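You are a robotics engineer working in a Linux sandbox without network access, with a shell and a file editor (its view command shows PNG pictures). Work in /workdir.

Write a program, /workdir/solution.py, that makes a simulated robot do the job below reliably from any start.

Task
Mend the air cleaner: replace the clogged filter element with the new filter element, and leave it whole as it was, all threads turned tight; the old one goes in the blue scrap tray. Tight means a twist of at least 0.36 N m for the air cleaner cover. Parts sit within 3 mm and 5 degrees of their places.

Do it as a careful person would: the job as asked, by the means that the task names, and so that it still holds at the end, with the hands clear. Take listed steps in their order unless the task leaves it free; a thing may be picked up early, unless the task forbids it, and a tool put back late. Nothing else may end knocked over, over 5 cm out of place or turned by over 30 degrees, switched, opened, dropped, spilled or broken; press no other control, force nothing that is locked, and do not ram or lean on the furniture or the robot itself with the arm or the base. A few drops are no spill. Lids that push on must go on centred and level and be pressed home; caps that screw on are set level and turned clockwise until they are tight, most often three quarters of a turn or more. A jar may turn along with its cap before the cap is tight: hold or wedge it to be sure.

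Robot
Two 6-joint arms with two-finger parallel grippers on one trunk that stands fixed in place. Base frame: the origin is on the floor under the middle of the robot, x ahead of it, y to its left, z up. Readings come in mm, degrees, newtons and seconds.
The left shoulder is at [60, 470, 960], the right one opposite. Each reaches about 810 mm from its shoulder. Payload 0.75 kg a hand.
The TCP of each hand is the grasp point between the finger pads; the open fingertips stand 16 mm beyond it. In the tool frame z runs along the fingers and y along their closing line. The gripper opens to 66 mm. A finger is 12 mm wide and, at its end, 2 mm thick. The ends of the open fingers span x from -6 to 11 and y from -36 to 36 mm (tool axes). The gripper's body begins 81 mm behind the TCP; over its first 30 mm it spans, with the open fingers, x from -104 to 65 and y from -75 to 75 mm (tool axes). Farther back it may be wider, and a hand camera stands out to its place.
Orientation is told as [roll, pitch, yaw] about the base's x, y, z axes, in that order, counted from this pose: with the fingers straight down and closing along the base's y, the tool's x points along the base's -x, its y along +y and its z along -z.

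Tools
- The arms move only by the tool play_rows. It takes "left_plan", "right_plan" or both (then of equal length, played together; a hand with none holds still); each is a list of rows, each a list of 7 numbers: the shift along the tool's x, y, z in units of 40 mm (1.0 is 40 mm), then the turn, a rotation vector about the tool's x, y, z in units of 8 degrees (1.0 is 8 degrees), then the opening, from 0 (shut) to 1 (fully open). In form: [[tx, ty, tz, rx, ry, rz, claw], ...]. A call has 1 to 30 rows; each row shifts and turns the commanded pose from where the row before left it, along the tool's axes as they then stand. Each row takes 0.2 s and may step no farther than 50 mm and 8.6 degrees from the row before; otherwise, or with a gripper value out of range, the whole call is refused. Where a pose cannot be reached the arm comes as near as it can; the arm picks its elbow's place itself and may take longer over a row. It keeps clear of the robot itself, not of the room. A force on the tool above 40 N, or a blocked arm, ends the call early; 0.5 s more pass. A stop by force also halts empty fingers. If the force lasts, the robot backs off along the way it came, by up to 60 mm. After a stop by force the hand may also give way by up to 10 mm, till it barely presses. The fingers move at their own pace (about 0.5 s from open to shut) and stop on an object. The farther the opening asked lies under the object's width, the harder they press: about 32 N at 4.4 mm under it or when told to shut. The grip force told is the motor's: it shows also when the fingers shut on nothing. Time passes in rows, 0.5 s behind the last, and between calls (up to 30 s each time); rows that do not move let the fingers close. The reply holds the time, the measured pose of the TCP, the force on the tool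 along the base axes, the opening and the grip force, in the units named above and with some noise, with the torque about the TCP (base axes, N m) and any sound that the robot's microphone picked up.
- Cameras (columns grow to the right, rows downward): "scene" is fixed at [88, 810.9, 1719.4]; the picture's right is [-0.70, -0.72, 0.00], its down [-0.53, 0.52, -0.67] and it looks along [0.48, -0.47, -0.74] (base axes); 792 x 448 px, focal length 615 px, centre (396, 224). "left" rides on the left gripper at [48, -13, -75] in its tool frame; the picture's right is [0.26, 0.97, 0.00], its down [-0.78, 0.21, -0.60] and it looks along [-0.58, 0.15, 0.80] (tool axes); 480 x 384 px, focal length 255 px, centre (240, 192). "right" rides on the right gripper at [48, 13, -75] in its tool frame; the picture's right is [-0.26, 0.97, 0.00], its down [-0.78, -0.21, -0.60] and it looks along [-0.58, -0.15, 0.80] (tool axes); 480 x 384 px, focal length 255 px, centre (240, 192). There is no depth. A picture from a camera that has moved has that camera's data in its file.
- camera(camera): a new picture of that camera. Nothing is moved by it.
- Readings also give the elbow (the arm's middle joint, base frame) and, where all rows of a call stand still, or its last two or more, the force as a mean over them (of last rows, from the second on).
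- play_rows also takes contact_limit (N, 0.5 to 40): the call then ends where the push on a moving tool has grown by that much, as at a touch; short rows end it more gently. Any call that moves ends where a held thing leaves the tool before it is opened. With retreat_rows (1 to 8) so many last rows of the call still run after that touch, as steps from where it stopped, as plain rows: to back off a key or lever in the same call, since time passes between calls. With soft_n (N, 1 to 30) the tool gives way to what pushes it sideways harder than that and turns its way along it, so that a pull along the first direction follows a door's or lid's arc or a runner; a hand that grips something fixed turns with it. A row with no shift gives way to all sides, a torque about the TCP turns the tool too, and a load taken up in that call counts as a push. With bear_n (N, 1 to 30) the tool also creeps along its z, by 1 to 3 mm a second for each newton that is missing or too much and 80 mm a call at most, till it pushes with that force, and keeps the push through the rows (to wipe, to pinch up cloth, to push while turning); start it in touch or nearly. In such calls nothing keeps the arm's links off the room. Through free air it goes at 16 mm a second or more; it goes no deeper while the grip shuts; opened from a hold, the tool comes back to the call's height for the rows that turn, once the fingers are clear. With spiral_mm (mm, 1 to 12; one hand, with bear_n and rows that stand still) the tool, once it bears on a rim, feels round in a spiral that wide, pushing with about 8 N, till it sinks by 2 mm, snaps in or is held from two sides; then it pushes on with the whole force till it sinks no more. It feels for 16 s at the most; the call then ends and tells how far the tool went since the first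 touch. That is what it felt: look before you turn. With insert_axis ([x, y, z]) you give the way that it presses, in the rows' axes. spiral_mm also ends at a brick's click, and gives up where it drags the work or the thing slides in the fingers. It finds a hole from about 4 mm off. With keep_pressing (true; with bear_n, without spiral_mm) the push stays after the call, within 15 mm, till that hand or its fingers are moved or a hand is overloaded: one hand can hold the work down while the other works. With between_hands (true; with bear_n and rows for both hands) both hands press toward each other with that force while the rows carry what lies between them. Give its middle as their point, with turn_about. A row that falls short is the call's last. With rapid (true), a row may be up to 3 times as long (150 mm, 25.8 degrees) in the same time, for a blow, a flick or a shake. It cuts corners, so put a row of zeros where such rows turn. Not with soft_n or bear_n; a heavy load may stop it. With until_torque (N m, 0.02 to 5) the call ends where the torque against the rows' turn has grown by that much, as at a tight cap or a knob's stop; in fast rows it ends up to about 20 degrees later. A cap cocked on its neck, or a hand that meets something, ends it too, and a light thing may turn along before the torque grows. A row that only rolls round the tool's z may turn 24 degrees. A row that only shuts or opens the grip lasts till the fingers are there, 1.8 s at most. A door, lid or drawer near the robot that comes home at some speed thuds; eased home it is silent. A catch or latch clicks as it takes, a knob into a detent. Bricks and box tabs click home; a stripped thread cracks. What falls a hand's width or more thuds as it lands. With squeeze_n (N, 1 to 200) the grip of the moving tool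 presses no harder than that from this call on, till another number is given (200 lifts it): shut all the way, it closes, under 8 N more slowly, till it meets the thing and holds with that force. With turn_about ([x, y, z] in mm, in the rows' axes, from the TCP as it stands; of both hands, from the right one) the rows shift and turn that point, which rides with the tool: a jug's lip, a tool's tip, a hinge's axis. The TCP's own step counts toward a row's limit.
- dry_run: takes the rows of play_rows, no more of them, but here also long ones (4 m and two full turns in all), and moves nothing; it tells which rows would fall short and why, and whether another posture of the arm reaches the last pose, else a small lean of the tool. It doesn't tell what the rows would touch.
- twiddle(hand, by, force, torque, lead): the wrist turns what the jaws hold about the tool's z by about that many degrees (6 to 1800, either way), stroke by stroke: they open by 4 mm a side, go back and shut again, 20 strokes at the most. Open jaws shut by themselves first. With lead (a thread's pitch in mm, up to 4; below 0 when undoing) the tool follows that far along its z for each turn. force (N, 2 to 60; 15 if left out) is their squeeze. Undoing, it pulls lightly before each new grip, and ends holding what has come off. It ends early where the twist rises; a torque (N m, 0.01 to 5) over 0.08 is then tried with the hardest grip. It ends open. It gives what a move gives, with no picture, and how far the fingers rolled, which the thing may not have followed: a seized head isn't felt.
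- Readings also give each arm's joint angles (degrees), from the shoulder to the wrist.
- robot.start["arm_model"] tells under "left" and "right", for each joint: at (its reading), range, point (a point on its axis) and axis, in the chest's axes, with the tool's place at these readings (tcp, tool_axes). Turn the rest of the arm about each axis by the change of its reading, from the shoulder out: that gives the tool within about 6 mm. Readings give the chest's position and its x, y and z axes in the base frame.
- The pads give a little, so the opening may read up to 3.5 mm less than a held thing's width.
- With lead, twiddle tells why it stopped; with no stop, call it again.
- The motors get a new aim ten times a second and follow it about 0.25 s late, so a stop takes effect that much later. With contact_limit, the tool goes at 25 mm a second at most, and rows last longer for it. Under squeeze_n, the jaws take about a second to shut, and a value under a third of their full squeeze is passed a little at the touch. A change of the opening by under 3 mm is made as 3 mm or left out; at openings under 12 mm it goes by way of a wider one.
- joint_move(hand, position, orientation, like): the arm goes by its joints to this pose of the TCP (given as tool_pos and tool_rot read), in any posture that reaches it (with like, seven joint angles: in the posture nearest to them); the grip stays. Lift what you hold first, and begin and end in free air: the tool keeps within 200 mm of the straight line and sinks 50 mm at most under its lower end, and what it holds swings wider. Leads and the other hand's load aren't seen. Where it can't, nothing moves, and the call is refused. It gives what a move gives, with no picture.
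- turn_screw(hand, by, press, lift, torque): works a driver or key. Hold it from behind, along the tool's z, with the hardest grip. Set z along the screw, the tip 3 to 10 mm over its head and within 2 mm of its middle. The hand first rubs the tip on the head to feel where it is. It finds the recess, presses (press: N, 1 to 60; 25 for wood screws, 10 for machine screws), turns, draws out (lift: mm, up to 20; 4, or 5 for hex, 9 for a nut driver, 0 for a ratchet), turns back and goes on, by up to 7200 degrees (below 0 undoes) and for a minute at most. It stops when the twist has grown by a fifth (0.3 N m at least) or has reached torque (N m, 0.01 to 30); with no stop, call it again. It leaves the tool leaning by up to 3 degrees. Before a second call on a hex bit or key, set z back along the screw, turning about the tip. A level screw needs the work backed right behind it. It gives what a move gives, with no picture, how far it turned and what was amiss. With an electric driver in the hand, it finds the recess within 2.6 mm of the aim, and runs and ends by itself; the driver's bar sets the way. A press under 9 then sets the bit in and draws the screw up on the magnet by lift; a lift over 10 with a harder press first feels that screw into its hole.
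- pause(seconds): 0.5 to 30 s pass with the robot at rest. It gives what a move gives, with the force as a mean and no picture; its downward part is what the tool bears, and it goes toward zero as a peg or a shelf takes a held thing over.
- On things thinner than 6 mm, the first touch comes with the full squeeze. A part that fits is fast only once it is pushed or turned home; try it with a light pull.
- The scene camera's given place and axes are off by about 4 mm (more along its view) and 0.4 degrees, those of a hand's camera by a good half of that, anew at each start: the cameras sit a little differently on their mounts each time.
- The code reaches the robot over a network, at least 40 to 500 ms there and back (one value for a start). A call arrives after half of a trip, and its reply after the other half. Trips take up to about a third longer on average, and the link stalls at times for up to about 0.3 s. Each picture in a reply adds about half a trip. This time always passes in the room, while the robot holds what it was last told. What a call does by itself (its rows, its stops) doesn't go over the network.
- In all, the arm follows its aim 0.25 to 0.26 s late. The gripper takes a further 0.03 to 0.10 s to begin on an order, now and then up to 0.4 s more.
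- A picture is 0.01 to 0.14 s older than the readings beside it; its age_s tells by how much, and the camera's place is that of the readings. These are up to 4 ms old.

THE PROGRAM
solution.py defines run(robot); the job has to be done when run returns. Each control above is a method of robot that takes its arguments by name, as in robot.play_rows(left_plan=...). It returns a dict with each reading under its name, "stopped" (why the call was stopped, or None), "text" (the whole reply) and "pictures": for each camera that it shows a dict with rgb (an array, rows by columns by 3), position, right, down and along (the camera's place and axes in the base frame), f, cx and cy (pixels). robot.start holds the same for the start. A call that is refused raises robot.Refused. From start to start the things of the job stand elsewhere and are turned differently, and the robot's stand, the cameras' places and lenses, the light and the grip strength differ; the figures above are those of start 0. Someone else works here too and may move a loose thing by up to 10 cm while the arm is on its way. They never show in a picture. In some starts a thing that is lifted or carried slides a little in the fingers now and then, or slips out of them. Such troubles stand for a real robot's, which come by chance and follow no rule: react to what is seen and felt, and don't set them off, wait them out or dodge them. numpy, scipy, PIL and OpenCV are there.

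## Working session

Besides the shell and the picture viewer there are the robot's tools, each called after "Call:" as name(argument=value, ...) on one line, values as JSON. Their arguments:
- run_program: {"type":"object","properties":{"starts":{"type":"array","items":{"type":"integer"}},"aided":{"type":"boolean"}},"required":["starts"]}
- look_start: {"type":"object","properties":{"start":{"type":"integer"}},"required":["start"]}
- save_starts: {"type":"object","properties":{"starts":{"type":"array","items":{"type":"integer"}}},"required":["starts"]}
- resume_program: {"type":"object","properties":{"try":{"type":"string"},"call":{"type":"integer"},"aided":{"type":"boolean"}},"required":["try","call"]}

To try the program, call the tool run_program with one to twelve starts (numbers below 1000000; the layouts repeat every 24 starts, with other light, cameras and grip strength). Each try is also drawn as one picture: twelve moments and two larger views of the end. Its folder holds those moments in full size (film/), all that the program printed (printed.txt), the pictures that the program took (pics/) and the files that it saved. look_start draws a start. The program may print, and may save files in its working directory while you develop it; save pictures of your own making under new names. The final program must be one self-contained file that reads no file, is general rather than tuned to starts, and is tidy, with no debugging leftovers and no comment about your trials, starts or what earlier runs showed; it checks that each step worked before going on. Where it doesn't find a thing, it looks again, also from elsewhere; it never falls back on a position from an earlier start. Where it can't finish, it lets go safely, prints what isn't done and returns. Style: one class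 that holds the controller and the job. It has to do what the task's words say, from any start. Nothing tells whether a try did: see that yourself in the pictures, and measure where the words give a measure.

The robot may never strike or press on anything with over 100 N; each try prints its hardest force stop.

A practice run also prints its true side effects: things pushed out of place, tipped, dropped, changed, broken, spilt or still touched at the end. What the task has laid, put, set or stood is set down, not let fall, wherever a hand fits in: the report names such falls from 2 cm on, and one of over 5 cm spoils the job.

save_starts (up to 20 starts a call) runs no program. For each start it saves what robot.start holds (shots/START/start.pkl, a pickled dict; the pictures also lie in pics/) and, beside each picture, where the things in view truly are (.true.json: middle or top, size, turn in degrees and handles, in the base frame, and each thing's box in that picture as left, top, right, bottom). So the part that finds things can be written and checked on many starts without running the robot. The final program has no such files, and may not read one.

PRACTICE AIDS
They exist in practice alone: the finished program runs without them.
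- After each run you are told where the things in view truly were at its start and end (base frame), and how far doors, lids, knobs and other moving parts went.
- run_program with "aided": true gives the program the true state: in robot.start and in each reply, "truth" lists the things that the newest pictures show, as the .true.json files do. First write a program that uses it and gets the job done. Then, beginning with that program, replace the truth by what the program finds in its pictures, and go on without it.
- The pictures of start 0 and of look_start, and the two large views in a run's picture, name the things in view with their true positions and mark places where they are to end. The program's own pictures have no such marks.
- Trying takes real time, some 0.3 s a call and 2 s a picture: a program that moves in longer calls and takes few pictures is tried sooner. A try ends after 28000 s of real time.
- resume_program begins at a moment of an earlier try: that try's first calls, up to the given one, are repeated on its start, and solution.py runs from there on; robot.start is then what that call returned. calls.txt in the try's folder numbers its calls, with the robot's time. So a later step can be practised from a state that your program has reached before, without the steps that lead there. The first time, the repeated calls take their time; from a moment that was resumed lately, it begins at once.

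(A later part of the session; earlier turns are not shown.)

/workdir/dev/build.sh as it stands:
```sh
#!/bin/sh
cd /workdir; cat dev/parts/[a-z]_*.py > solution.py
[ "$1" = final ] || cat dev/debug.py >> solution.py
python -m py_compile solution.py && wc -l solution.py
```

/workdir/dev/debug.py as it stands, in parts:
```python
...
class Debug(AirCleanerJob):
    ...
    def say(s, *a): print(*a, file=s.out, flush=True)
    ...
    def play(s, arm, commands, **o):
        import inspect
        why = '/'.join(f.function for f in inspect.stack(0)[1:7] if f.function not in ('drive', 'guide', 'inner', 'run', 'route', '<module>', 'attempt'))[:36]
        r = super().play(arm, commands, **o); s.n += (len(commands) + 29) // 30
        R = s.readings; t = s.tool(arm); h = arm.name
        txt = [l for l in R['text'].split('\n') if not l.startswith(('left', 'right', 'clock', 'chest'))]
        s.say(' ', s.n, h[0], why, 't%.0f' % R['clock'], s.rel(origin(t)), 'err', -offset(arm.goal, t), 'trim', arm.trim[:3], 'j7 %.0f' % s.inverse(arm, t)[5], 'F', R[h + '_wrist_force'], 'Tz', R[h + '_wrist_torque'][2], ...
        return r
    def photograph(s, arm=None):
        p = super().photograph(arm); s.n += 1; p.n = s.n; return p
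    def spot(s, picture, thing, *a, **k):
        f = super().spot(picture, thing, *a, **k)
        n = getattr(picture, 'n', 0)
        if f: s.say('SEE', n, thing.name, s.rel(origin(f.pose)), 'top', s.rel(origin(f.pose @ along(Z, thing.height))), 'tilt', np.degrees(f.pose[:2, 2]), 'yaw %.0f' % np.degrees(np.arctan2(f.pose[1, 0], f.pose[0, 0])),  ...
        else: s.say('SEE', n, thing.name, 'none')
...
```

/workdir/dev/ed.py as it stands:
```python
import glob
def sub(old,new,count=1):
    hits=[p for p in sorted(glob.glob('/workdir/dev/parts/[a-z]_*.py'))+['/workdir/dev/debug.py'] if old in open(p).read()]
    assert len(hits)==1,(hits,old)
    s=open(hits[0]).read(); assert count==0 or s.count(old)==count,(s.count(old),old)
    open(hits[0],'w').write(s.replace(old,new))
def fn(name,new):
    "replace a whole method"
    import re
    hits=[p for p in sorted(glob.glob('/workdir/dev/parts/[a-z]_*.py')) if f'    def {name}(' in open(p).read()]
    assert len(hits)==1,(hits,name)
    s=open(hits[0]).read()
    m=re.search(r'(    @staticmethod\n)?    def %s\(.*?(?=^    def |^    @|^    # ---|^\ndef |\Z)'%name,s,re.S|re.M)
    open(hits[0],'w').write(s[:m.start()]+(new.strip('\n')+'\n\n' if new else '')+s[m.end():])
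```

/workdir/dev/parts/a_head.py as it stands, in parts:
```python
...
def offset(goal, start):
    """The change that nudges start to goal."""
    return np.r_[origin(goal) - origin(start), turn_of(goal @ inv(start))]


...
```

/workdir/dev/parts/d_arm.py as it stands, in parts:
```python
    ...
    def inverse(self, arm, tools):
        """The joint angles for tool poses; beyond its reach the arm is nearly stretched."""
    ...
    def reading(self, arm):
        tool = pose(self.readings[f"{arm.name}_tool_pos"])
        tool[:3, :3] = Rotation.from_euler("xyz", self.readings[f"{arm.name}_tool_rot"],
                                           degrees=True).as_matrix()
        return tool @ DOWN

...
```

```bash
cd /workdir; f() { sed -e 's/trim \[[^]]*\]//' | cut -c1-230; }; for s in 19 22; do echo "=== $s"; n=$(grep -n "^RECOVER" runs/012_start$s/out.txt | head -1 | cut -d: -f1); sed -n "$((n-14)),$((n+22))p" runs/012_start$s/out.txt | f; done
```

```text
=== 19
SEE 82 cover [0.1 0.5 2.9] top [ 0.2 -0.  68.9] tilt [ 0.1 -0.4] yaw 134 m 0.92 s 0.80 n 78 y 0.00 sd [0.2 0.2 0.3 0.3 0.3 0.3]
  83 r slide/grip_wing/unscrew/take_cover_o t153 [ 0.5  0.3 94.7] err [ 0.5  0.3  0.3  0.1 -0.2 -0.5]  j7 95 F [4.8, 6.2, 0.9] Tz 0.04 w 65.9 0.1
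  84 r shut/grip_wing/unscrew/take_cover_of t154 [ 0.2 -0.1 95.1] err [ 0.2 -0.1  0.7 -0.1 -0.  -0.5]  j7 95 F [-7.8, -8.5, -3.5] Tz 0.02 w 11.2 26.5
  85 r roll/unscrew/take_cover_off t157 [-0.2  0.  95.7] err [-0.2  0.   1.3  0.1  0.  -1. ]  j7 -86 F [-3.1, -2.7, 0.6] Tz -0.03 w 11.2 27.0
  86 r open/unscrew/take_cover_off t158 [ 0.2 -0.3 95.8] err [ 0.2 -0.3  1.4 -0.  -0.1 -0.6]  j7 -86 F [0.3, 0.9, -0.8] Tz 0.01 w 66.0 0.0
  87 r roll/unscrew/take_cover_off t161 [-0.2  0.1 96.2] err [-0.2  0.1  1.8  0.1  0.   0. ]  j7 93 F [5.0, 6.3, 1.6] Tz -0.01 w 66.0 0.2
SEE 88 cover [-0.3 -0.1  3.4] top [-0.1 -0.4 69.4] tilt [ 0.2 -0.3] yaw 135 m 0.93 s 0.82 n 80 y 0.00 sd [0.2 0.2 0.3 0.3 0.3 0.3]
  89 r slide/grip_wing/unscrew/take_cover_o t162 [ 0.1  0.1 95.6] err [ 0.1  0.1  0.7  0.1 -0.1 -0.2]  j7 94 F [9.0, 9.5, 2.1] Tz 0.03 w 66.0 0.1
  90 r shut/grip_wing/unscrew/take_cover_of t164 [-0.  -0.1 95.6] err [-0.  -0.1  0.7  0.1 -0.1 -0.2]  j7 94 F [7.2, 8.3, 2.1] Tz -0.03 w 11.2 26.9
  91 r roll/unscrew/take_cover_off t166 [-0.1 -0.1 98.4] err [-0.1 -0.1  3.5  0.1  0.  -0.5]  j7 -86 F [-7.5, -8.7, -3.5] Tz 0.02 w 11.2 27.0
  92 r comes_free/unscrew/take_cover_off t168 [-0.1 -0.9 99.9] err [-0.1 -0.9 -1.  -0.1  0.1 -0.4]  j7 -87 F [-4.9, -5.7, -4.9] Tz -0.02 w 11.2 27.3
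  93 r comes_free/unscrew/take_cover_off t168 [  0.9  -0.5 110.3] err [ 0.9 -0.5  5.5  0.2 -0.3 -0.1]  j7 -87 F [-9.2, -11.3, -4.2] Tz 0.0 w 11.2 27.0
  94 r lift/take_cover_off t170 [  0.9  -0.3 121. ] err [ 0.9 -0.3  4.1  0.3 -0.5 -0.1]  j7 -87 F [-11.4, -13.3, -4.7] Tz -0.03 w 11.2 26.8
  95 r lift/take_cover_off t172 [ -0.8   0.4 130.7] err [-0. -0. -0. -0. -0.  0.]  j7 -87 F [-5.4, -5.6, -2.5] Tz 0.0 w 0.0 21.6 stopped in row 2 (right hand): the held thing left the tool; the commanded pose is now the measured o
RECOVER NoneType: None

  96 r open/let_go/recover/recover t173 [ -0.8   0.5 130.7] err [-0.   0.1 -0.   0.   0.   0. ]  j7 -87 F [-4.1, -5.0, -2.5] Tz 0.0 w 65.9 0.1
  97 r slide/let_go/recover/recover t174 [ -1.2  -0.4 131.4] err [  0.4   0.2 -12.9  -1.2   0.9   0. ]  j7 -87 F [2.8, 3.0, -3.7] Tz 0.01 w 65.9 0.1
  98 r slide/let_go/recover/recover t176 [ -2.1  -1.3 153.7] err [ 0.4  0.3 -4.3 -0.6  0.5 -0. ]  j7 -87 F [2.6, 3.7, -4.4] Tz 0.02 w 65.9 0.1
  99 r slide/let_go/recover/recover t177 [ -3.3  -2.4 173.8] err [ 0.1  0.3  2.1  0.3 -0.3 -0. ]  j7 -87 F [12.9, 15.4, 6.0] Tz -0.04 w 65.9 0.1
  100 r slide/let_go/recover/recover t178 [ -4.   -3.1 183.9] err [ 0.1  0.5 -1.5 -0.2  0.2 -0. ]  j7 -87 F [1.7, 1.5, -4.7] Tz 0.03 w 65.9 0.1
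SEE 101 cover [-7.2 26.6 -9.4] top [-6.3 25.1 56.6] tilt [ 0.8 -1.3] yaw 137 m 0.92 s 0.92 n 76 y 0.00 sd [0.9 0.7 8.7 0.9 1.4 1.4]
  102 r travel/look_at/inspect/take_cover_of t184 [-41.8 -16.  117.7] err [ 0.2 -0.2 -7.1 -0.6  0.4  0.1]  j7 -0 F [7.4, 7.7, -1.2] Tz 0.04 w 65.9 0.0
SEE 103 cover none
SEE 103 cover none
  104 r travel/look_at/inspect/take_cover_of t189 [-137.6 -484.2  256.3] err [-0.3 -2.1 -4.4  1.3 -0.3  0. ]  j7 -1 F [6.2, -1.8, 3.1] Tz -0.02 w 65.9 0.0
  105 l travel/look_at/inspect/take_cover_of t194 [-29.9  58.1  55.8] err [-1.2  1.7 -1.3  0.1  0.3 -0.2]  j7 0 F [-8.6, 11.5, -2.4] Tz 0.0 w 66.0 0.0
SEE 106 cover none
SEE 106 cover none
SEE 107 cover [-7.  20.9 -3.5] top [-6.  19.3 62.4] tilt [ 0.9 -1.4] yaw 138 m 0.89 s 0.89 n 74 y 0.00 sd [0.9 0.8 8.2 0.9 1.4 1.4]
  108 l travel/look_at/inspect/take_cover_of t202 [-134.7  596.3  254.2] err [ 2.6 -1.6 -6.5 -0.9 -0.1 -0.2]  j7 0 F [6.8, 1.7, 3.6] Tz -0.02 w 66.0 0.1
  109 r travel/look_at/inspect/take_cover_of t206 [-43.4 -23.9 127.3] err [-1.4 -2.5  2.5  0.2 -0.1 -0. ]  j7 -0 F [-6.3, -7.1, -1.7] Tz -0.06 w 65.9 0.0
SEE 110 cover none
SEE 110 cover none
  111 r travel/look_at/inspect/take_cover_of t211 [-137.4 -484.7  258.7] err [-0.  -2.7 -2.   1.2 -0.4 -0.1]  j7 -1 F [5.9, -1.0, 3.0] Tz -0.06 w 65.9 0.0
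  112 l travel/look_at/inspect/take_cover_of t216 [-29.9  51.3  55.1] err [-1.6  0.5 -2.1  0.3  0.2  0. ]  j7 -0 F [-8.4, 12.3, -1.3] Tz -0.02 w 66.0 0.1
SEE 113 cover none
=== 22
  93 r comes_free/unscrew/take_cover_off t164 [-0.2 -0.  95. ] err [-0.2 -0.  -0.1 -0.2  0.1  0.1]  j7 -92 F [5.2, 7.3, 1.8] Tz -0.08 w 11.1 26.1
  94 r open/unscrew/take_cover_off t165 [ 1.4  0.8 95.1] err [ 1.4  0.8 -0.   0.1 -0.4  0.1]  j7 -92 F [3.5, 4.7, -2.0] Tz 0.0 w 66.0 0.1
  95 r roll/unscrew/take_cover_off t168 [ 1.2  0.9 96.2] err [ 1.2  0.9  1.   0.1 -0.3  0.8]  j7 87 F [-0.5, 0.5, -1.7] Tz -0.03 w 66.0 0.1
SEE 96 cover [-0.3 -0.1  4.2] top [ 0.1 -0.2 70.2] tilt [ 0.4 -0.1] yaw 145 m 0.89 s 0.78 n 78 y 0.00 sd [0.2 0.2 0.3 0.3 0.3 0.3]
  97 r slide/grip_wing/unscrew/take_cover_o t170 [ 1.1  0.9 97. ] err [ 1.1  0.9  1.3  0.1 -0.3  0.1]  j7 88 F [2.4, 4.1, -1.6] Tz 0.04 w 66.0 0.1
  98 r settle/grip_wing/unscrew/take_cover_ t170 [ 1.1  0.9 97.2] err [ 1.1  0.9  1.5  0.1 -0.3  0.1]  j7 88 F [3.8, 3.8, -1.1] Tz 0.02 w 66.0 0.2
  99 r settle/grip_wing/unscrew/take_cover_ t172 [ 0.4  0.  95.1] err [ 0.4  0.  -0.6 -0.  -0.1  0.1]  j7 88 F [6.7, 9.6, 0.1] Tz 0.03 w 66.0 0.0
  100 r shut/grip_wing/unscrew/take_cover_of t173 [ 0.1 -0.3 95.3] err [ 0.1 -0.3 -0.4 -0.1 -0.1 -0.2]  j7 88 F [5.9, 7.8, -0.3] Tz -0.04 w 11.1 25.6
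  101 r roll/unscrew/take_cover_off t176 [-0.3 -0.4 95.8] err [-0.3 -0.4  0.1  0.   0.2 -0.7]  j7 -91 F [1.1, 2.7, 0.3] Tz 0.0 w 11.1 25.4
  102 r comes_free/unscrew/take_cover_off t177 [-0.4 -1.7 99.5] err [-0.4 -1.7 -2.2 -0.4  0.2 -0.1]  j7 -92 F [-1.1, -2.6, -5.7] Tz -0.05 w 11.1 26.2
  103 r comes_free/unscrew/take_cover_off t178 [  0.2  -0.8 104.7] err [ 0.2 -0.8 -1.  -0.2  0.1 -0. ]  j7 -92 F [-2.2, -3.9, -6.0] Tz -0.01 w 11.1 26.0
  104 r lift/take_cover_off t179 [  0.1  -0.5 115.2] err [ 0.1 -0.5 -2.5 -0.2  0.2  0.3]  j7 -93 F [-0.8, -1.8, -5.8] Tz -0.04 w 11.1 25.8
  105 r lift/take_cover_off t180 [  0.1  -0.5 126.3] err [ 0.1 -0.5 -3.4 -0.3  0.3  0.2]  j7 -92 F [-0.3, 0.6, -5.4] Tz -0.01 w 12.3 0.4
  106 r lift/take_cover_off t181 [  1.1   0.9 129.5] err [-0. -0. -0.  0.  0. -0.]  j7 -92 F [6.1, 7.7, 3.7] Tz 0.02 w 0.0 17.8 stopped in row 1 (right hand): the held thing left the tool; the commanded pose is now the measured on
RECOVER NoneType: None

  107 r open/let_go/recover/recover t183 [  0.4  -0.4 129.5] err [-0.8 -1.2  0.  -0.4  0.2  0. ]  j7 -92 F [0.3, 0.6, 0.3] Tz -0.01 w 65.7 0.2
  108 r slide/let_go/recover/recover t184 [  1.2   0.4 146.3] err [ 0.1 -0.5  3.   0.1 -0.2 -0.2]  j7 -92 F [-9.0, -10.9, -4.3] Tz 0.01 w 65.7 0.1
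  109 r slide/let_go/recover/recover t185 [  1.1   1.1 159.1] err [-0.1  0.3  2.1  0.1  0.1 -0. ]  j7 -92 F [-9.7, -11.9, -5.7] Tz -0.06 w 65.7 0.0
  110 r slide/let_go/recover/recover t186 [  0.6   0.3 171.4] err [-0.6 -0.5  0.6  0.1  0.1 -0.1]  j7 -92 F [-9.7, -12.4, -6.2] Tz -0.03 w 65.7 0.1
  111 r slide/let_go/recover/recover t188 [  0.7   0.6 185. ] err [-0.5 -0.2  0.5  0.3 -0.1  0.1]  j7 -92 F [-10.6, -11.8, -7.6] Tz 0.0 w 65.7 0.0
SEE 112 cover none
  113 r travel/look_at/survey/find t196 [ -73.6 -477.2  261.2] err [-1.4 -1.9 -0.2  1.1  0.1  0.4]  j7 -2 F [7.6, -0.5, 4.9] Tz 0.0 w 65.7 0.0
  114 l travel/look_at/survey/find t198 [-88.5 406.6 206.9] err [ 2.9  1.1  0.4 -0.7 -0.1 -0.1]  j7 1 F [4.8, -2.4, 3.4] Tz 0.01 w 66.0 0.0
SEE 115 cover none
  116 l travel/look_at/survey/find t203 [-58.7 239.3 206.5] err [-2.7  4.6 -0.   0.1  0.   0.1]  j7 -0 F [-4.9, 5.2, -3.7] Tz -0.03 w 66.0 0.0
SEE 117 cover none
  118 l travel/look_at/survey/find t207 [  0.3 232.6 206.4] err [-2.1  3.1 -0.1 -0.1 -0.2 -0.3]  j7 -46 F [-6.1, 7.3, -3.8] Tz -0.03 w 66.0 0.1
SEE 119 cover none
  120 l travel/look_at/survey/find t213 [-75.2 328.9 204.9] err [ 0.9 -1.3 -1.6 -0.2 -0.   0. ]  j7 54 F [6.4, -5.5, 3.1] Tz 0.0 w 66.0 0.0
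SEE 121 cover none
  122 l travel/look_at/survey/find t218 [ 16.9 111.8 206.3] err [-1.1  4.  -0.1  0.1  0.1 -0.3]  j7 1 F [-7.1, 10.2, -4.8] Tz -0.01 w 66.0 0.0
SEE 123 cover none
  124 l travel/look_at/survey/find t225 [-126.   543.2  205.8] err [ 2.5  2.4 -0.6 -0.7 -0.4 -0.3]  j7 3 F [4.4, 0.2, 3.7] Tz -0.01 w 66.0 0.1
SEE 125 cover none
  126 l travel/look_at/survey/find t229 [-73.3 604.9 255.9] err [-1.   0.1 -5.5 -1.2 -0.4 -0.5]  j7 2 F [-4.6, -2.4, -5.9] Tz 0.0 w 66.0 0.2
  127 r travel/look_at/survey/find t231 [ -92.3 -276.4  208.5] err [-0.9 -0.4  2.   0.7  0.1 -0.3]  j7 -0 F [5.1, 2.3, 4.8] Tz 0.0 w 65.7 0.1
```

```bash
cd /workdir; f() { sed -e 's/trim \[[^]]*\]//' | cut -c1-200; }; s=2; n=$(grep -n "^RECOVER" runs/012_start$s/out.txt | head -1 | cut -d: -f1); sed -n "$((n-66)),$((n+12))p" runs/012_start$s/out.txt | f
```

```text
PLAN new element right cost 30.6 lean -45 from [ 139.4   78.8 -108.8] to [ 0.  0. -2.]
PLAN new element right cost 30.6 lean -45 from [ 139.4   78.8 -108.8] to [ 0.  0. -2.]
  177 r travel/approach/pick/fit_new_element t254 [ 91.  114.9  -2.4] err [ 0.2  0.7  0.3 -0.   0.  -0.1]  j7 -76 F [-9.6, -17.6, 0.4] Tz 0.11 w 66.0 0.1
SEE 178 new element [ 139.7   77.4 -113.8] top [140.9  78.1 -51.8] tilt [1.1 0.7] yaw 0 m 0.97 s 0.97 n 112 y 0.66 sd [ 0.3  0.3  0.5  3.1  2.  14.5]
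  179 r slide/approach/pick/fit_new_element t255 [ 96.7 111.6  -7. ] err [ 0.5  1.3  3.1  0.1 -0.1 -0.1]  j7 -76 F [1.7, 3.7, 2.8] Tz -0.16 w 66.0 0.0
  180 r slide/approach/pick/fit_new_element t256 [102.1 107.7 -16.5] err [ 0.6  1.1  1.   0.1 -0.1 -0.1]  j7 -76 F [1.1, 0.5, 2.6] Tz -0.16 w 66.0 0.2
  181 r slide/approach/pick/fit_new_element t257 [107.3 103.2 -24.1] err [ 0.4  0.5  0.9  0.4 -0.2 -0. ]  j7 -75 F [1.5, 3.4, 3.3] Tz -0.18 w 66.0 0.2
  182 r slide/approach/pick/fit_new_element t258 [110.9  98.2 -33.6] err [-1.4 -0.7 -1.2 -0.5  0.1 -0.2]  j7 -75 F [-3.1, -4.4, 3.4] Tz -0.13 w 66.0 0.0
  183 r settle/approach/pick/fit_new_element t258 [111.6  98.4 -35.2] err [-0.7 -0.5 -2.7 -0.4  0.1  0.2]  j7 -75 F [-2.4, -2.6, 2.7] Tz -0.15 w 66.0 0.0
SEE 184 new element [ 139.5   77.1 -114.1] top [140.7  77.8 -52.1] tilt [1.2 0.7] yaw 0 m 0.98 s 0.98 n 110 y 0.64 sd [ 0.3  0.2  0.3  3.   2.  14.5]
  185 r slide/approach/pick/fit_new_element t259 [118.4  94.3 -39.2] err [ 1.3 -1.1 -0.8 -0.3  0.   0. ]  j7 -75 F [-6.5, -9.4, 1.9] Tz -0.18 w 66.0 0.0
  186 r slide/approach/pick/fit_new_element t260 [122.8  92.7 -42.2] err [ 1.1  0.8  2.1  0.1 -0.   0.1]  j7 -75 F [-3.4, -4.9, 2.8] Tz -0.18 w 66.0 0.2
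  187 r slide/approach/pick/fit_new_element t261 [128.   89.4 -48.2] err [ 1.5  1.1  2.   0.5 -0.1  0.2]  j7 -75 F [1.4, 2.9, 3.0] Tz -0.21 w 66.0 0.1
  188 r slide/approach/pick/fit_new_element t262 [131.3  86.  -55.2] err [ 0.   1.2  0.9  0.5 -0.2  0.2]  j7 -75 F [1.6, 4.1, 2.4] Tz -0.22 w 66.0 0.1
  189 r slide/approach/pick/fit_new_element t263 [133.8  79.3 -65.3] err [-2.2 -2.1 -3.2 -0.3  0.3 -0.3]  j7 -74 F [-7.3, -9.8, 3.2] Tz -0.13 w 66.0 0.0
  190 r slide/approach/pick/fit_new_element t264 [138.7  77.3 -70.9] err [-2.  -0.5 -2.8 -0.5  0.4 -0.3]  j7 -75 F [-10.5, -14.7, 4.4] Tz -0.12 w 66.0 0.1
  191 r settle/approach/pick/fit_new_element t265 [140.6  78.1 -71. ] err [-0.1  0.2 -2.9 -0.2  0.1  0. ]  j7 -75 F [4.3, 8.7, 0.6] Tz -0.19 w 66.0 0.0
  192 r shut/pick/fit_new_element t266 [140.4  77.5 -72.9] err [-0.3 -0.3 -4.8 -0.2  0.1  0. ]  j7 -75 F [-1.8, -3.0, -0.3] Tz -0.05 w 56.0 12.7
  193 r lift/pick/fit_new_element t267 [140.   76.4 -72.9] err [ -0.7  -1.4 -11.9  -0.6   0.3   0.1]  j7 -75 F [10.4, 14.9, -7.1] Tz 0.15 w 56.0 12.3
  194 r lift/pick/fit_new_element t268 [140.5  75.5 -57.3] err [-0.2 -2.3 -3.6 -0.4  0.2  0. ]  j7 -76 F [12.3, 16.2, -7.2] Tz 0.14 w 56.0 12.5
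  195 r lift/pick/fit_new_element t269 [139.7  75.8 -52.9] err [-1.  -2.  -6.3 -0.8  0.6  0.2]  j7 -77 F [1.7, 1.4, -6.0] Tz 0.18 w 56.0 13.2
  196 r lift/pick/fit_new_element t270 [141.4  77.9 -40. ] err [ 0.6  0.1 -0.5 -0.1  0.2 -0. ]  j7 -77 F [4.2, 5.1, -6.1] Tz 0.17 w 56.0 12.9
  197 r lift/pick/fit_new_element t271 [141.4  77.7 -33.1] err [ 0.7 -0.1 -0.8 -0.1  0.  -0. ]  j7 -77 F [4.5, 4.9, -5.7] Tz 0.18 w 56.0 12.4
  198 r lift/pick/fit_new_element t272 [141.3  78.4 -25.9] err [ 0.6  0.5 -0.7 -0.1 -0.1  0. ]  j7 -78 F [5.4, 5.4, -5.7] Tz 0.17 w 56.0 13.2
  199 r lift/pick/fit_new_element t273 [141.   78.1 -19.6] err [ 0.2  0.3 -1.5 -0.2 -0.  -0. ]  j7 -78 F [3.7, 4.9, -5.8] Tz 0.18 w 56.0 13.2
  200 r travel/carry/fit_new_element t276 [ 22.1  51.5 133.4] err [22.1 51.5 -6.6 -0.4 -0.8  9.7]  j7 -61 F [10.8, 19.0, 0.5] Tz 0.14 w 56.0 12.7
SEE 201 new element [22.6 51.1 92.2] top [ 22.1  51.9 154.2] tilt [-0.5  0.7] yaw -74 m 0.99 s 0.74 n 68 y 0.58 sd [ 0.5  0.6  0.3  2.9  1.9 14.6]
HOLD True [ 0.1 -0.2 41.3] change [ 3.4  0.1 -3.3 -0.4  0.3 -0.4]
  202 r slide/lower/lower/set_down t277 [  9.3  33.1 128.8] err [ 9.4 33.2 -2.8 -0.4 -0.1  6.1]  j7 -53 F [3.3, 6.7, -2.9] Tz 0.15 w 56.0 13.0
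  203 r slide/lower/lower/set_down t278 [  9.4  32.9 125.4] err [ 9.6 33.   2.1 -0.3  0.2  5.7]  j7 -52 F [10.4, 17.9, 1.6] Tz -0.15 w 56.0 12.9
  204 r settle/lower/lower/set_down t279 [ 10.1  33.6 122. ] err [10.3 33.8 -1.3  0.1 -0.1  5.8]  j7 -52 F [11.3, 19.8, 0.2] Tz -0.14 w 56.0 13.0
  205 r settle/lower/lower/set_down t280 [ 10.1  33.5 122. ] err [10.3 33.7 -1.3  0.1 -0.1  5.7]  j7 -52 F [7.5, 13.2, -2.0] Tz 0.04 w 56.0 12.3
  206 r settle/lower/lower/set_down t281 [ 10.1  33.5 122.2] err [10.3 33.6 -1.1  0.1 -0.1  5.8]  j7 -52 F [2.5, 4.2, -2.8] Tz 0.01 w 55.8 13.0
  207 r settle/lower/lower/set_down t281 [ 10.2  33.5 122.4] err [10.4 33.6 -0.9  0.1 -0.1  5.8]  j7 -52 F [3.7, 5.0, -3.5] Tz 0.04 w 55.8 13.2
  208 r settle/lower/lower/set_down t282 [ 10.3  33.4 122.6] err [10.5 33.5 -0.7  0.1 -0.1  5.9]  j7 -52 F [3.4, 6.3, -2.3] Tz 0.15 w 55.8 12.8
  209 r settle/lower/lower/set_down t283 [ 10.3  33.3 122.8] err [10.5 33.4 -0.5  0.1 -0.1  5.9]  j7 -52 F [4.2, 5.4, -3.4] Tz 0.1 w 55.8 12.4
  210 r lower/lower/set_down/fit_new_element t284 [ 10.1  32.4 114.6] err [10.3 32.5  0.7  0.1  0.2  5.9]  j7 -51 F [9.0, 15.6, 1.4] Tz -0.09 w 55.8 12.7
  211 r lower/lower/set_down/fit_new_element t285 [ 10.6  32.5 111.7] err [10.8 32.6  7.3  0.2 -0.2  5.7]  j7 -50 F [3.1, 5.4, 1.7] Tz -0.09 w 55.8 12.9
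  212 r lower/lower/set_down/fit_new_element t286 [10.6 32.2 99.7] err [10.8 32.4  4.7  0.5 -0.5  5.7]  j7 -49 F [3.2, 6.0, 2.4] Tz -0.12 w 55.8 12.8
  213 r lower/lower/set_down/fit_new_element t287 [11.  32.8 89.7] err [11.2 32.9  4.1  0.4 -0.4  5.7]  j7 -48 F [-1.8, -3.4, 1.6] Tz -0.14 w 55.8 12.4
  214 r lower/lower/set_down/fit_new_element t288 [12.2 33.4 77.8] err [12.4 33.5  1.7  0.4 -0.5  5.8]  j7 -47 F [0.7, 1.1, 2.2] Tz -0.08 w 55.8 13.0
  215 r lower/lower/set_down/fit_new_element t289 [12.2 33.8 68.7] err [12.4 34.   2.  -0.2  0.1  5.9]  j7 -47 F [-0.5, -1.6, 2.8] Tz -0.12 w 55.8 12.6
  216 r lower/lower/set_down/fit_new_element t290 [12.1 34.2 57.6] err [12.3 34.3  0.3  0.  -0.1  5.9]  j7 -46 F [0.8, 2.3, 2.5] Tz -0.1 w 55.8 12.7
SEE 217 new element [11.8 34.8 16.4] top [12.3 34.3 78.4] tilt [ 0.4 -0.5] yaw -78 m 0.97 s 0.73 n 67 y 0.56 sd [ 0.5  0.6  0.3  3.1  2.  14.6]
HOLD True [ 0.3 -0.1 41.2] change [-0.3  0.4 -0.5 -0.3 -0.5 -0.3]
  218 r lower/lower/set_down/fit_new_element t291 [12.5 33.8 52.1] err [12.6 34.  -1.1  0.2  0.   5.4]  j7 -45 F [1.3, 2.5, 3.2] Tz -0.12 w 55.8 12.8
  219 r settle/lower/lower/set_down t292 [12.4 33.7 51.9] err [12.5 33.9 -1.3  0.2  0.   5.5]  j7 -45 F [-0.4, 0.2, 3.2] Tz -0.06 w 55.8 12.6
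  220 r settle/lower/lower/set_down t293 [12.3 33.4 50.8] err [12.4 33.7 -2.4  0.   0.2  5.5]  j7 -45 F [-5.3, -9.5, 0.4] Tz 0.08 w 55.8 12.7
  221 r settle/lower/lower/set_down t294 [12.4 33.4 50.7] err [12.5 33.7 -2.5  0.   0.2  5.5]  j7 -45 F [0.5, -0.9, 0.2] Tz 0.06 w 55.8 12.8
  222 r settle/lower/lower/set_down t294 [12.4 33.  51.1] err [12.5 33.2 -2.1 -0.3  0.1  5.5]  j7 -45 F [-4.2, -7.0, -0.4] Tz 0.11 w 55.8 12.9
  223 r settle/lower/lower/set_down t295 [12.2 32.7 51.4] err [12.3 32.9 -1.8 -0.4  0.2  5.4]  j7 -45 F [-3.8, -9.5, -0.7] Tz 0.11 w 55.8 12.6
  224 r settle/lower/lower/set_down t296 [12.2 32.7 51.4] err [12.3 32.9 -1.8 -0.4  0.2  5.4]  j7 -45 F [-4.1, -4.3, -1.4] Tz 0.08 w 55.8 12.2
  225 r lower/lower/set_down/fit_new_element t297 [12.7 33.2 50.7] err [12.8 33.4  0.5 -0.2 -0.1  5.4]  j7 -45 F [4.2, 8.3, 1.3] Tz -0.11 w 55.8 13.2
  226 r lower/lower/set_down/fit_new_element t298 [13.2 32.9 49.3] err [13.3 33.2  2.1 -0.  -0.3  5.4]  j7 -45 F [4.9, 7.1, 1.9] Tz -0.12 w 55.8 12.4
  227 r lower/lower/set_down/fit_new_element t298 [12.4 33.4 47. ] err [12.5 33.7  2.8  0.1 -0.1  5.5]  j7 -45 F [4.3, 7.6, 3.5] Tz -0.13 w 55.8 12.7
  228 r lower/lower/set_down/fit_new_element t299 [12.2 33.7 46.6] err [12.3 34.   5.4  0.2 -0.1  5.5]  j7 -45 F [1.2, 2.5, 3.6] Tz -0.12 w 55.8 12.9
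  229 r lower/lower/set_down/fit_new_element t300 [12.3 33.8 46.5] err [12.4 34.1  8.3  0.2 -0.1  5.7]  j7 -45 F [-0.2, 0.5, 6.9] Tz -0.19 w 55.8 12.4
  230 r lower/lower/set_down/fit_new_element t301 [12.5 34.  46.2] err [12.6 34.3 11.   0.3  0.1  5.9]  j7 -45 F [0.1, 2.0, 9.0] Tz -0.11 w 55.8 12.8
TOUCH 7.0
  231 r set_down/fit_new_element t302 [12.8 34.1 45.5] err [12.9 34.4  7.3  0.1  0.1  5.9]  j7 -45 F [-6.9, -11.4, 4.5] Tz 0.12 w 55.6 12.4
  232 r open/let_go/set_down/fit_new_element t303 [12.8 34.1 45.6] err [12.9 34.4  7.4  0.1  0.1  5.9]  j7 -45 F [-2.0, -2.7, -0.9] Tz 0.06 w 65.6 0.0
  233 r slide/let_go/set_down/fit_new_elemen t304 [ 9.4 40.9 45.1] err [10.6 31.5 -2.8 -0.2 -0.1  5.6]  j7 -45 F [-8.4, -14.8, 0.9] Tz 0.16 w 65.6 0.0
  234 r slide/let_go/set_down/fit_new_elemen t306 [ 7.9 50.6 55.8] err [10.3 31.5 -1.8 -0.1  0.2  5.6]  j7 -47 F [-9.3, -16.7, -1.5] Tz 0.1 w 65.6 0.1
  235 r slide/let_go/set_down/fit_new_elemen t307 [ 5.1 58.5 66.7] err [ 8.6 29.7 -0.5 -0.2  0.2  5.5]  j7 -48 F [-9.2, -17.0, -1.0] Tz 0.11 w 65.6 0.0
  236 r slide/let_go/set_down/fit_new_elemen t308 [ 2.5 70.1 75.6] err [ 7.2 31.6 -1.3 -0.2  0.1  5.6]  j7 -52 F [-9.2, -17.3, -1.0] Tz 0.12 w 65.6 0.1
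SEE 237 new element [13.  34.2  5.1] top [15.  36.2 67. ] tilt [1.9 1.8] yaw -78 m 0.98 s 0.98 n 111 y 0.60 sd [ 0.2  0.3  0.3  3.4  1.5 14.3]
RECOVER NoneType: None

PLAN new element right cost 11.5 lean 0 from [13.  34.2  5.1] to [ 0.  0. -2.]
PLAN new element right cost 11.5 lean 0 from [13.  34.2  5.1] to [ 0.  0. -2.]
  238 r travel/approach/pick/fit_new_element t309 [ 4.7 72.7 85.6] err [-12.5  34.3 -50.3 -43.5   2.3  34.7]  j7 -54 F [-6.4, -14.9, -0.9] Tz 0.12 w 65.6 0.1
SEE 239 new element [13.  34.2  5.5] top [15.  36.1 67.4] tilt [1.9 1.7] yaw -78 m 0.97 s 0.97 n 109 y 0.60 sd [ 0.3  0.3  0.3  3.6  1.5 14.5]
  240 r slide/approach/pick/fit_new_element t310 [13.7 74.  90.5] err [ -2.8  36.4 -33.9 -40.2   1.2  31.5]  j7 -52 F [-1.2, -2.8, -1.7] Tz -0.05 w 65.6 0.2
  241 r slide/approach/pick/fit_new_element t311 [18.3 70.1 81.9] err [  2.5  33.2 -31.  -39.8   1.   31.8]  j7 -49 F [12.6, 20.5, 1.6] Tz -0.09 w 65.6 0.0
  242 r slide/approach/pick/fit_new_element t312 [18.1 60.6 74.8] err [  3.   24.5 -26.6 -39.8   0.4  32.2]  j7 -46 F [12.2, 20.8, -0.6] Tz -0.13 w 65.8 0.5
  243 r settle/approach/pick/fit_new_element t313 [17.9 58.9 75.1] err [  2.9  22.8 -26.3 -39.4  -0.   32.3]  j7 -45 F [11.6, 18.6, 0.1] Tz -0.11 w 65.6 0.1
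  244 r settle/approach/pick/fit_new_element t314 [17.1 57.7 75.5] err [  2.1  21.6 -25.9 -39.5   0.   32.2]  j7 -45 F [11.3, 19.8, 0.4] Tz -0.1 w 65.6 0.1
  245 r settle/approach/pick/fit_new_element t315 [16.  56.6 76.1] err [  1.   20.5 -25.3 -39.4  -0.   32.1]  j7 -44 F [12.6, 19.1, 0.6] Tz -0.12 w 65.6 0.2
  246 r settle/approach/pick/fit_new_element t316 [16.2 56.4 76.9] err [  1.2  20.3 -24.5 -39.4  -0.   32.1]  j7 -45 F [11.5, 19.5, -0.4] Tz -0.11 w 65.6 0.0
```

```bash
cd /workdir; ls runs/012_start2 | grep -v spot; grep -n "" runs/012_start2/calls.txt | sed -n '1,6p;222,246p' | cut -c1-300; for s in 0 2 4 13 19 22; do echo == $s; awk '/ err \[/{ s=$0; sub(/.* err \[/,"",s); sub(/\].*/,"",s); split(s,a," "); if (a[1]^2+a[2]^2>14^2 || a[4]^2+a[5]^2+a[6]^2>25) print}' runs/012_start$s/out.txt | sed -e 's/trim \[[^]]*\]//' | cut -c1-170 | head -5; done
```

```text
calls.txt
film
film.png
out.txt
pics
printed.txt
solution.py
1:1 11.0 s play_rows
2:2 13.9 s play_rows
3:3 13.9 s camera
4:4 15.4 s play_rows
5:5 15.4 s camera
6:6 17.2 s play_rows
222:222 294.5 s play_rows
223:223 295.3 s play_rows
224:224 296.1 s play_rows
225:225 296.9 s play_rows
226:226 297.6 s play_rows
227:227 298.4 s play_rows
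228:228 299.2 s play_rows
229:229 300.0 s play_rows
230:230 300.8 s play_rows
231:231 301.5 s play_rows
232:232 303.4 s play_rows
233:233 304.3 s play_rows
234:234 305.5 s play_rows
235:235 306.7 s play_rows
236:236 307.9 s play_rows
237:237 307.9 s camera
238:238 308.9 s play_rows
239:239 309.0 s camera
240:240 310.4 s play_rows
241:241 311.4 s play_rows
242:242 312.4 s play_rows
243:243 313.2 s play_rows
244:244 314.0 s play_rows
245:245 314.8 s play_rows
246:246 315.5 s play_rows
== 0
== 2
  200 r travel/carry/fit_new_element t276 [ 22.1  51.5 133.4] err [22.1 51.5 -6.6 -0.4 -0.8  9.7]  j7 -61 F [10.8, 19.0, 0.5] Tz 0.14 w 56.0 12.7
  202 r slide/lower/lower/set_down t277 [  9.3  33.1 128.8] err [ 9.4 33.2 -2.8 -0.4 -0.1  6.1]  j7 -53 F [3.3, 6.7, -2.9] Tz 0.15 w 56.0 13.0
  203 r slide/lower/lower/set_down t278 [  9.4  32.9 125.4] err [ 9.6 33.   2.1 -0.3  0.2  5.7]  j7 -52 F [10.4, 17.9, 1.6] Tz -0.15 w 56.0 12.9
  204 r settle/lower/lower/set_down t279 [ 10.1  33.6 122. ] err [10.3 33.8 -1.3  0.1 -0.1  5.8]  j7 -52 F [11.3, 19.8, 0.2] Tz -0.14 w 56.0 13.0
  205 r settle/lower/lower/set_down t280 [ 10.1  33.5 122. ] err [10.3 33.7 -1.3  0.1 -0.1  5.7]  j7 -52 F [7.5, 13.2, -2.0] Tz 0.04 w 56.0 12.3
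== 4
  376 l travel/look_at/inspect/locate_tray t605 [-107.1  281.6  136.5] err [-23.8  -9.5  -1.2  -0.6   0.1   4.4]  j7 -9 F [7.4, -2.6, 2.2] Tz 0.01 w 66.0 0.1
  378 l travel/look_at/inspect/scrap_old_ele t607 [-72.5 273.5  40.9] err [-21.8  -8.2   5.7  -1.   -0.7   4.5]  j7 -9 F [0.6, -0.4, 3.2] Tz 0.09 w 66.0 0.0
  380 l clear_hands t611 [-215.5  436.3  252.1] err [-36.7 -14.5  -5.9  -1.2   0.4   4.3]  j7 -4 F [0.4, -1.0, -4.7] Tz 0.04 w 66.0 0.0
== 13
== 19
== 22
```

View /workdir/runs/012_start2/film.png

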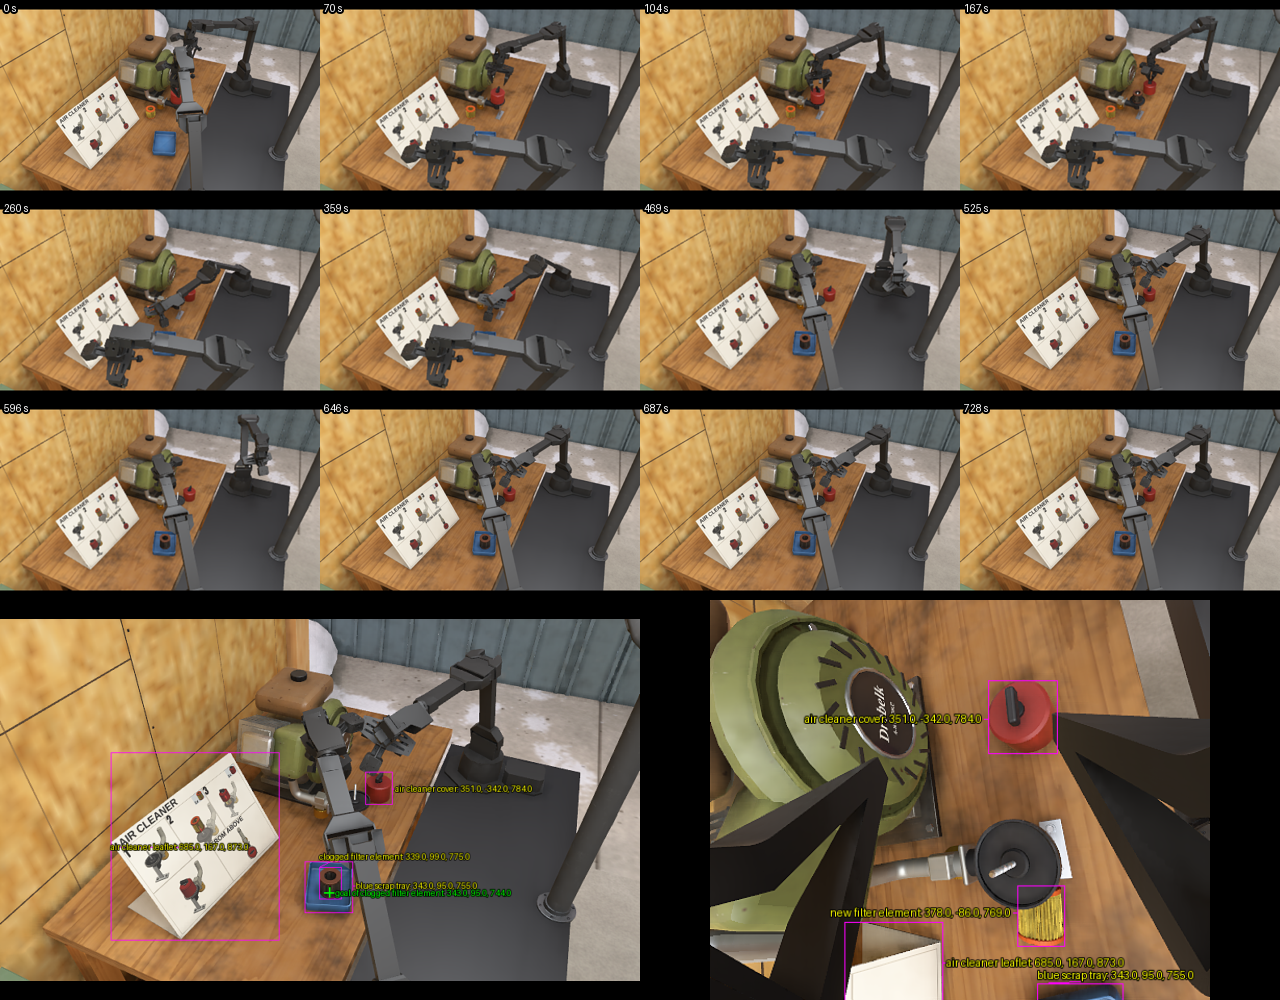

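```bash
cd /workdir; sed -e 's/trim \[[^]]*\]//' runs/012_start4/out.txt | cut -c1-190 | tail -32; python - <<'EOF'
import sys; sys.path.insert(0,'/workdir/dev')
from ed import *
sub("""        txt = [l for l in R['text'].split('\\n') if not l.startswith(('left', 'right', 'clock', 'chest'))]
""","""        txt = [l for l in R['text'].split('\\n') if not l.startswith(('left_', 'right_', 'clock', 'chest', 'stops so far'))]
        lag = offset(arm.command, s.reading(arm))
        if norm(lag[:2]) > 18 or abs(lag[2]) > 28 or norm(lag[3:]) > 9:
            s.say('LAG', lag, 'rows', len(commands), 'joints', R[h + '_joint angles'], repr(R['text'][-300:]))
            if not hasattr(s, 'lagged'):
                s.lagged = 1
                for j in s.inverse(arm, np.array(commands)): s.say('    ', j)
""")
EOF
dev/build.sh
```

```text
  349 l shut/grip_wing/screw_down/put_cover_ t552 [-0.2 -0.3 92. ] err [-0.2 -0.3 -0.4 -0.   0.1  0.4]  j7 -88 F [-3.6, 2.7, -2.1] Tz 0.05 w 11.1 33.0
  350 l roll/screw_down/put_cover_on t557 [-0.  -0.1 91.6] err [-0.  -0.1 -0.8  0.3  0.1  1.1]  j7 92 F [4.2, -3.9, -1.1] Tz 0.08 w 11.1 33.2
  351 l open/screw_down/put_cover_on t559 [ 0.1 -0.2 91.8] err [ 0.1 -0.2 -0.6  0.2  0.   0.6]  j7 92 F [6.8, -5.6, 0.5] Tz -0.02 w 66.0 0.1
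  352 l roll/screw_down/put_cover_on t562 [ 0.1 -0.3 92.5] err [ 0.1 -0.3  0.1  0.1 -0.   0.2]  j7 -87 F [0.1, 0.8, -3.3] Tz -0.02 w 66.0 0.1
SEE 353 cover [1.3 1.2 0.7] top [ 0.3 -0.2 66.6] tilt [-0.9 -1.3] yaw 45 m 0.84 s 0.75 n 78 y 0.00 sd [0.3 0.2 0.4 0.3 0.3 0.3]
  354 l slide/grip_wing/screw_down/put_cover t563 [-0.1 -0.4 92.8] err [-0.1 -0.4  0.7  0.2  0.   0.1]  j7 -88 F [1.1, -2.1, -1.4] Tz 0.03 w 66.0 0.0
  355 l shut/grip_wing/screw_down/put_cover_ t565 [-0.1 -0.5 93.1] err [-0.1 -0.5  1.   0.2  0.   0.3]  j7 -88 F [1.0, -0.9, 0.5] Tz 0.04 w 11.1 32.8
  356 l roll/screw_down/put_cover_on t570 [-0.3 -0.5 92.6] err [-0.3 -0.5  0.5 -0.1  0.   1. ]  j7 92 F [-6.7, 6.3, -4.3] Tz 0.07 w 11.1 33.6
  357 l open/screw_down/put_cover_on t572 [-0.4 -0.3 92.9] err [-0.4 -0.3  0.8 -0.   0.1  0.3]  j7 92 F [0.2, -0.5, -2.2] Tz 0.02 w 65.8 0.1
  358 l roll/screw_down/put_cover_on t575 [-0.  -0.4 94.2] err [-0.  -0.4  2.1 -0.2 -0.1  0.1]  j7 -87 F [9.5, -8.4, 2.4] Tz -0.02 w 65.8 0.1
SEE 359 cover [0.7 1.9 0.3] top [-0.3  0.3 66.3] tilt [-0.9 -1.5] yaw 45 m 0.87 s 0.77 n 80 y 0.00 sd [0.3 0.2 0.4 0.3 0.3 0.3]
  360 l slide/grip_wing/screw_down/put_cover t576 [-0.   0.  94.3] err [-0.   0.   2.5 -0.2  0.   0. ]  j7 -88 F [-4.7, 5.4, -3.4] Tz -0.03 w 65.8 0.1
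  361 l settle/grip_wing/screw_down/put_cove t577 [ 0.4 -0.2 94.4] err [ 0.4 -0.2  2.6 -0.4 -0.1  0.1]  j7 -88 F [-0.8, 0.5, -0.3] Tz -0.03 w 65.8 0.0
  362 l settle/grip_wing/screw_down/put_cove t579 [ 0.5  0.2 91.6] err [ 0.5  0.2 -0.2 -0.2 -0.1  0.1]  j7 -88 F [2.4, -1.7, 0.1] Tz 0.01 w 65.8 0.0
  363 l shut/grip_wing/screw_down/put_cover_ t580 [ 0.6  0.5 91.7] err [ 0.6  0.5 -0.1 -0.  -0.2  0.1]  j7 -88 F [-7.7, 7.1, 0.1] Tz 0.02 w 11.1 33.2
  364 l roll/screw_down/put_cover_on t586 [-0.7 -0.8 91.3] err [-0. -0. -0. -0. -0. -0.]  j7 91 F [6.6, -6.2, 3.2] Tz 0.01 w 11.1 33.0 stopped in row 23 (left hand): the torque grew by the a
  365 l roll/pull_tight/screw_down/put_cover t587 [-0.7 -0.8 91.3] err [-0.   0.  -0.  -0.1 -0.1  2.1]  j7 90 F [0.8, -1.2, 0.0] Tz 0.21 w 11.1 32.9
  366 l roll/pull_tight/screw_down/put_cover t588 [-0.7 -0.8 91.3] err [-0.   0.  -0.  -0.1 -0.1  2.8]  j7 92 F [-1.8, -0.6, 0.7] Tz 0.41 w 11.2 33.2
  367 l roll/pull_tight/screw_down/put_cover t590 [-0.7 -0.8 91.2] err [-0.   0.  -0.1 -0.1 -0.   3.4]  j7 93 F [-1.3, -0.3, -0.1] Tz 0.51 w 11.2 32.9
  368 l roll/pull_tight/screw_down/put_cover t590 [-0.7 -0.7 91.2] err [-0.   0.1 -0.1 -0.1 -0.   4.1]  j7 94 F [-4.7, 2.4, 0.1] Tz 0.58 w 11.3 32.8
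  369 l roll/pull_tight/screw_down/put_cover t592 [-0.8 -0.7 91.2] err [-0.1  0.1 -0.1 -0.1 -0.   4.6]  j7 96 F [-4.8, 3.5, -0.6] Tz 0.68 w 11.4 33.4
  370 l open/let_go/screw_down/put_cover_on t593 [-0.5 -0.4 91.2] err [ 0.2  0.4 -0.1  0.  -0.1  4.5]  j7 96 F [3.5, -4.1, 1.7] Tz 0.0 w 66.0 0.0
  371 l slide/let_go/screw_down/put_cover_on t595 [-1.8  0.6 93.6] err [ -0.6   0.9 -11.4   0.8   0.8   2.2]  j7 98 F [0.2, -0.9, -4.8] Tz 0.0 w 66.0 0.1
  372 l slide/let_go/screw_down/put_cover_on t596 [ -1.6   0.2 111.2] err [ 0.2 -0.  -7.6  0.7  0.7  0.9]  j7 100 F [0.6, -1.2, -5.5] Tz 0.02 w 66.0 0.1
  373 l slide/let_go/screw_down/put_cover_on t598 [ -1.9   0.6 132.2] err [ 0.4 -0.2 -0.3  0.2  0.1  0.6]  j7 100 F [3.0, -2.8, -3.5] Tz -0.01 w 66.0 0.1
  374 l slide/let_go/screw_down/put_cover_on t600 [ -2.8   1.1 146.7] err [ 0.  -0.2  0.4  0.1  0.1  0.7]  j7 100 F [9.9, -9.0, -0.1] Tz -0.03 w 66.0 0.1
SEE 375 cover [-1.2  1.  -1.9] top [-0.4  0.1 64.1] tilt [ 0.7 -0.7] yaw 43 m 0.91 s 0.91 n 92 y 0.00 sd [0.3 0.3 0.5 0.4 0.4 0.4]
  376 l travel/look_at/inspect/locate_tray t605 [-107.1  281.6  136.5] err [-23.8  -9.5  -1.2  -0.6   0.1   4.4]  j7 -9 F [7.4, -2.6, 2.2] Tz 0.01 w 66.0 0.1
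SEE 377 scrap tray [ -22.6  273.9 -109.8] top [-21.7 273.3 -79.9] tilt [ 1.7 -1.2] yaw 72 m 1.00 s 0.94 n 34 y 0.00 sd [0.4 0.9 1.8 1.3 1.  0.7]
  378 l travel/look_at/inspect/scrap_old_ele t607 [-72.5 273.5  40.9] err [-21.8  -8.2   5.7  -1.   -0.7   4.5]  j7 -9 F [0.6, -0.4, 3.2] Tz 0.09 w 66.0 0.0
SEE 379 clogged element [ -19.4  273.3 -110.6] top [-20.5 273.6 -48.6] tilt [-1.   0.3] yaw -12 m 1.00 s 1.00 n 117 y 0.08 sd [ 0.3  0.3  0.7  1.2 11.6  9.4]
  380 l clear_hands t611 [-215.5  436.3  252.1] err [-36.7 -14.5  -5.9  -1.2   0.4   4.3]  j7 -4 F [0.4, -1.0, -4.7] Tz 0.04 w 66.0 0.0
1247 solution.py
```

```bash
cd /workdir; cat > solution.py <<'EOF'
def run(robot):
    def show(tag, r):
        print('##', tag, [k for k in r if not k.startswith(('right', 'chest'))])
        print('\n'.join(l for l in r['text'].split('\n') if not l.startswith(('right_', 'chest'))))
    show('start', robot.start)
    show('dry', robot.dry_run(left_plan=[[0,0,0,0,0,0,0]]))
    show('still', robot.play_rows(left_plan=[[0,0,0,0,0,0,0]]))
    show('open', robot.play_rows(left_plan=[[0,0,0,0,0,0,1]], squeeze_n=200))
    show('up', robot.play_rows(left_plan=[[0,0,-.5,0,0,0,1]]*3))
    show('dry far', robot.dry_run(left_plan=[[0,0,-.5,0,0,0,1]]*8))
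    show('far', robot.play_rows(left_plan=[[0,0,-.5,0,0,0,1]]*8))
    show('back', robot.play_rows(left_plan=[[0,0,.5,0,0,0,1]]*2))
EOF
```

```text
(no output)
```

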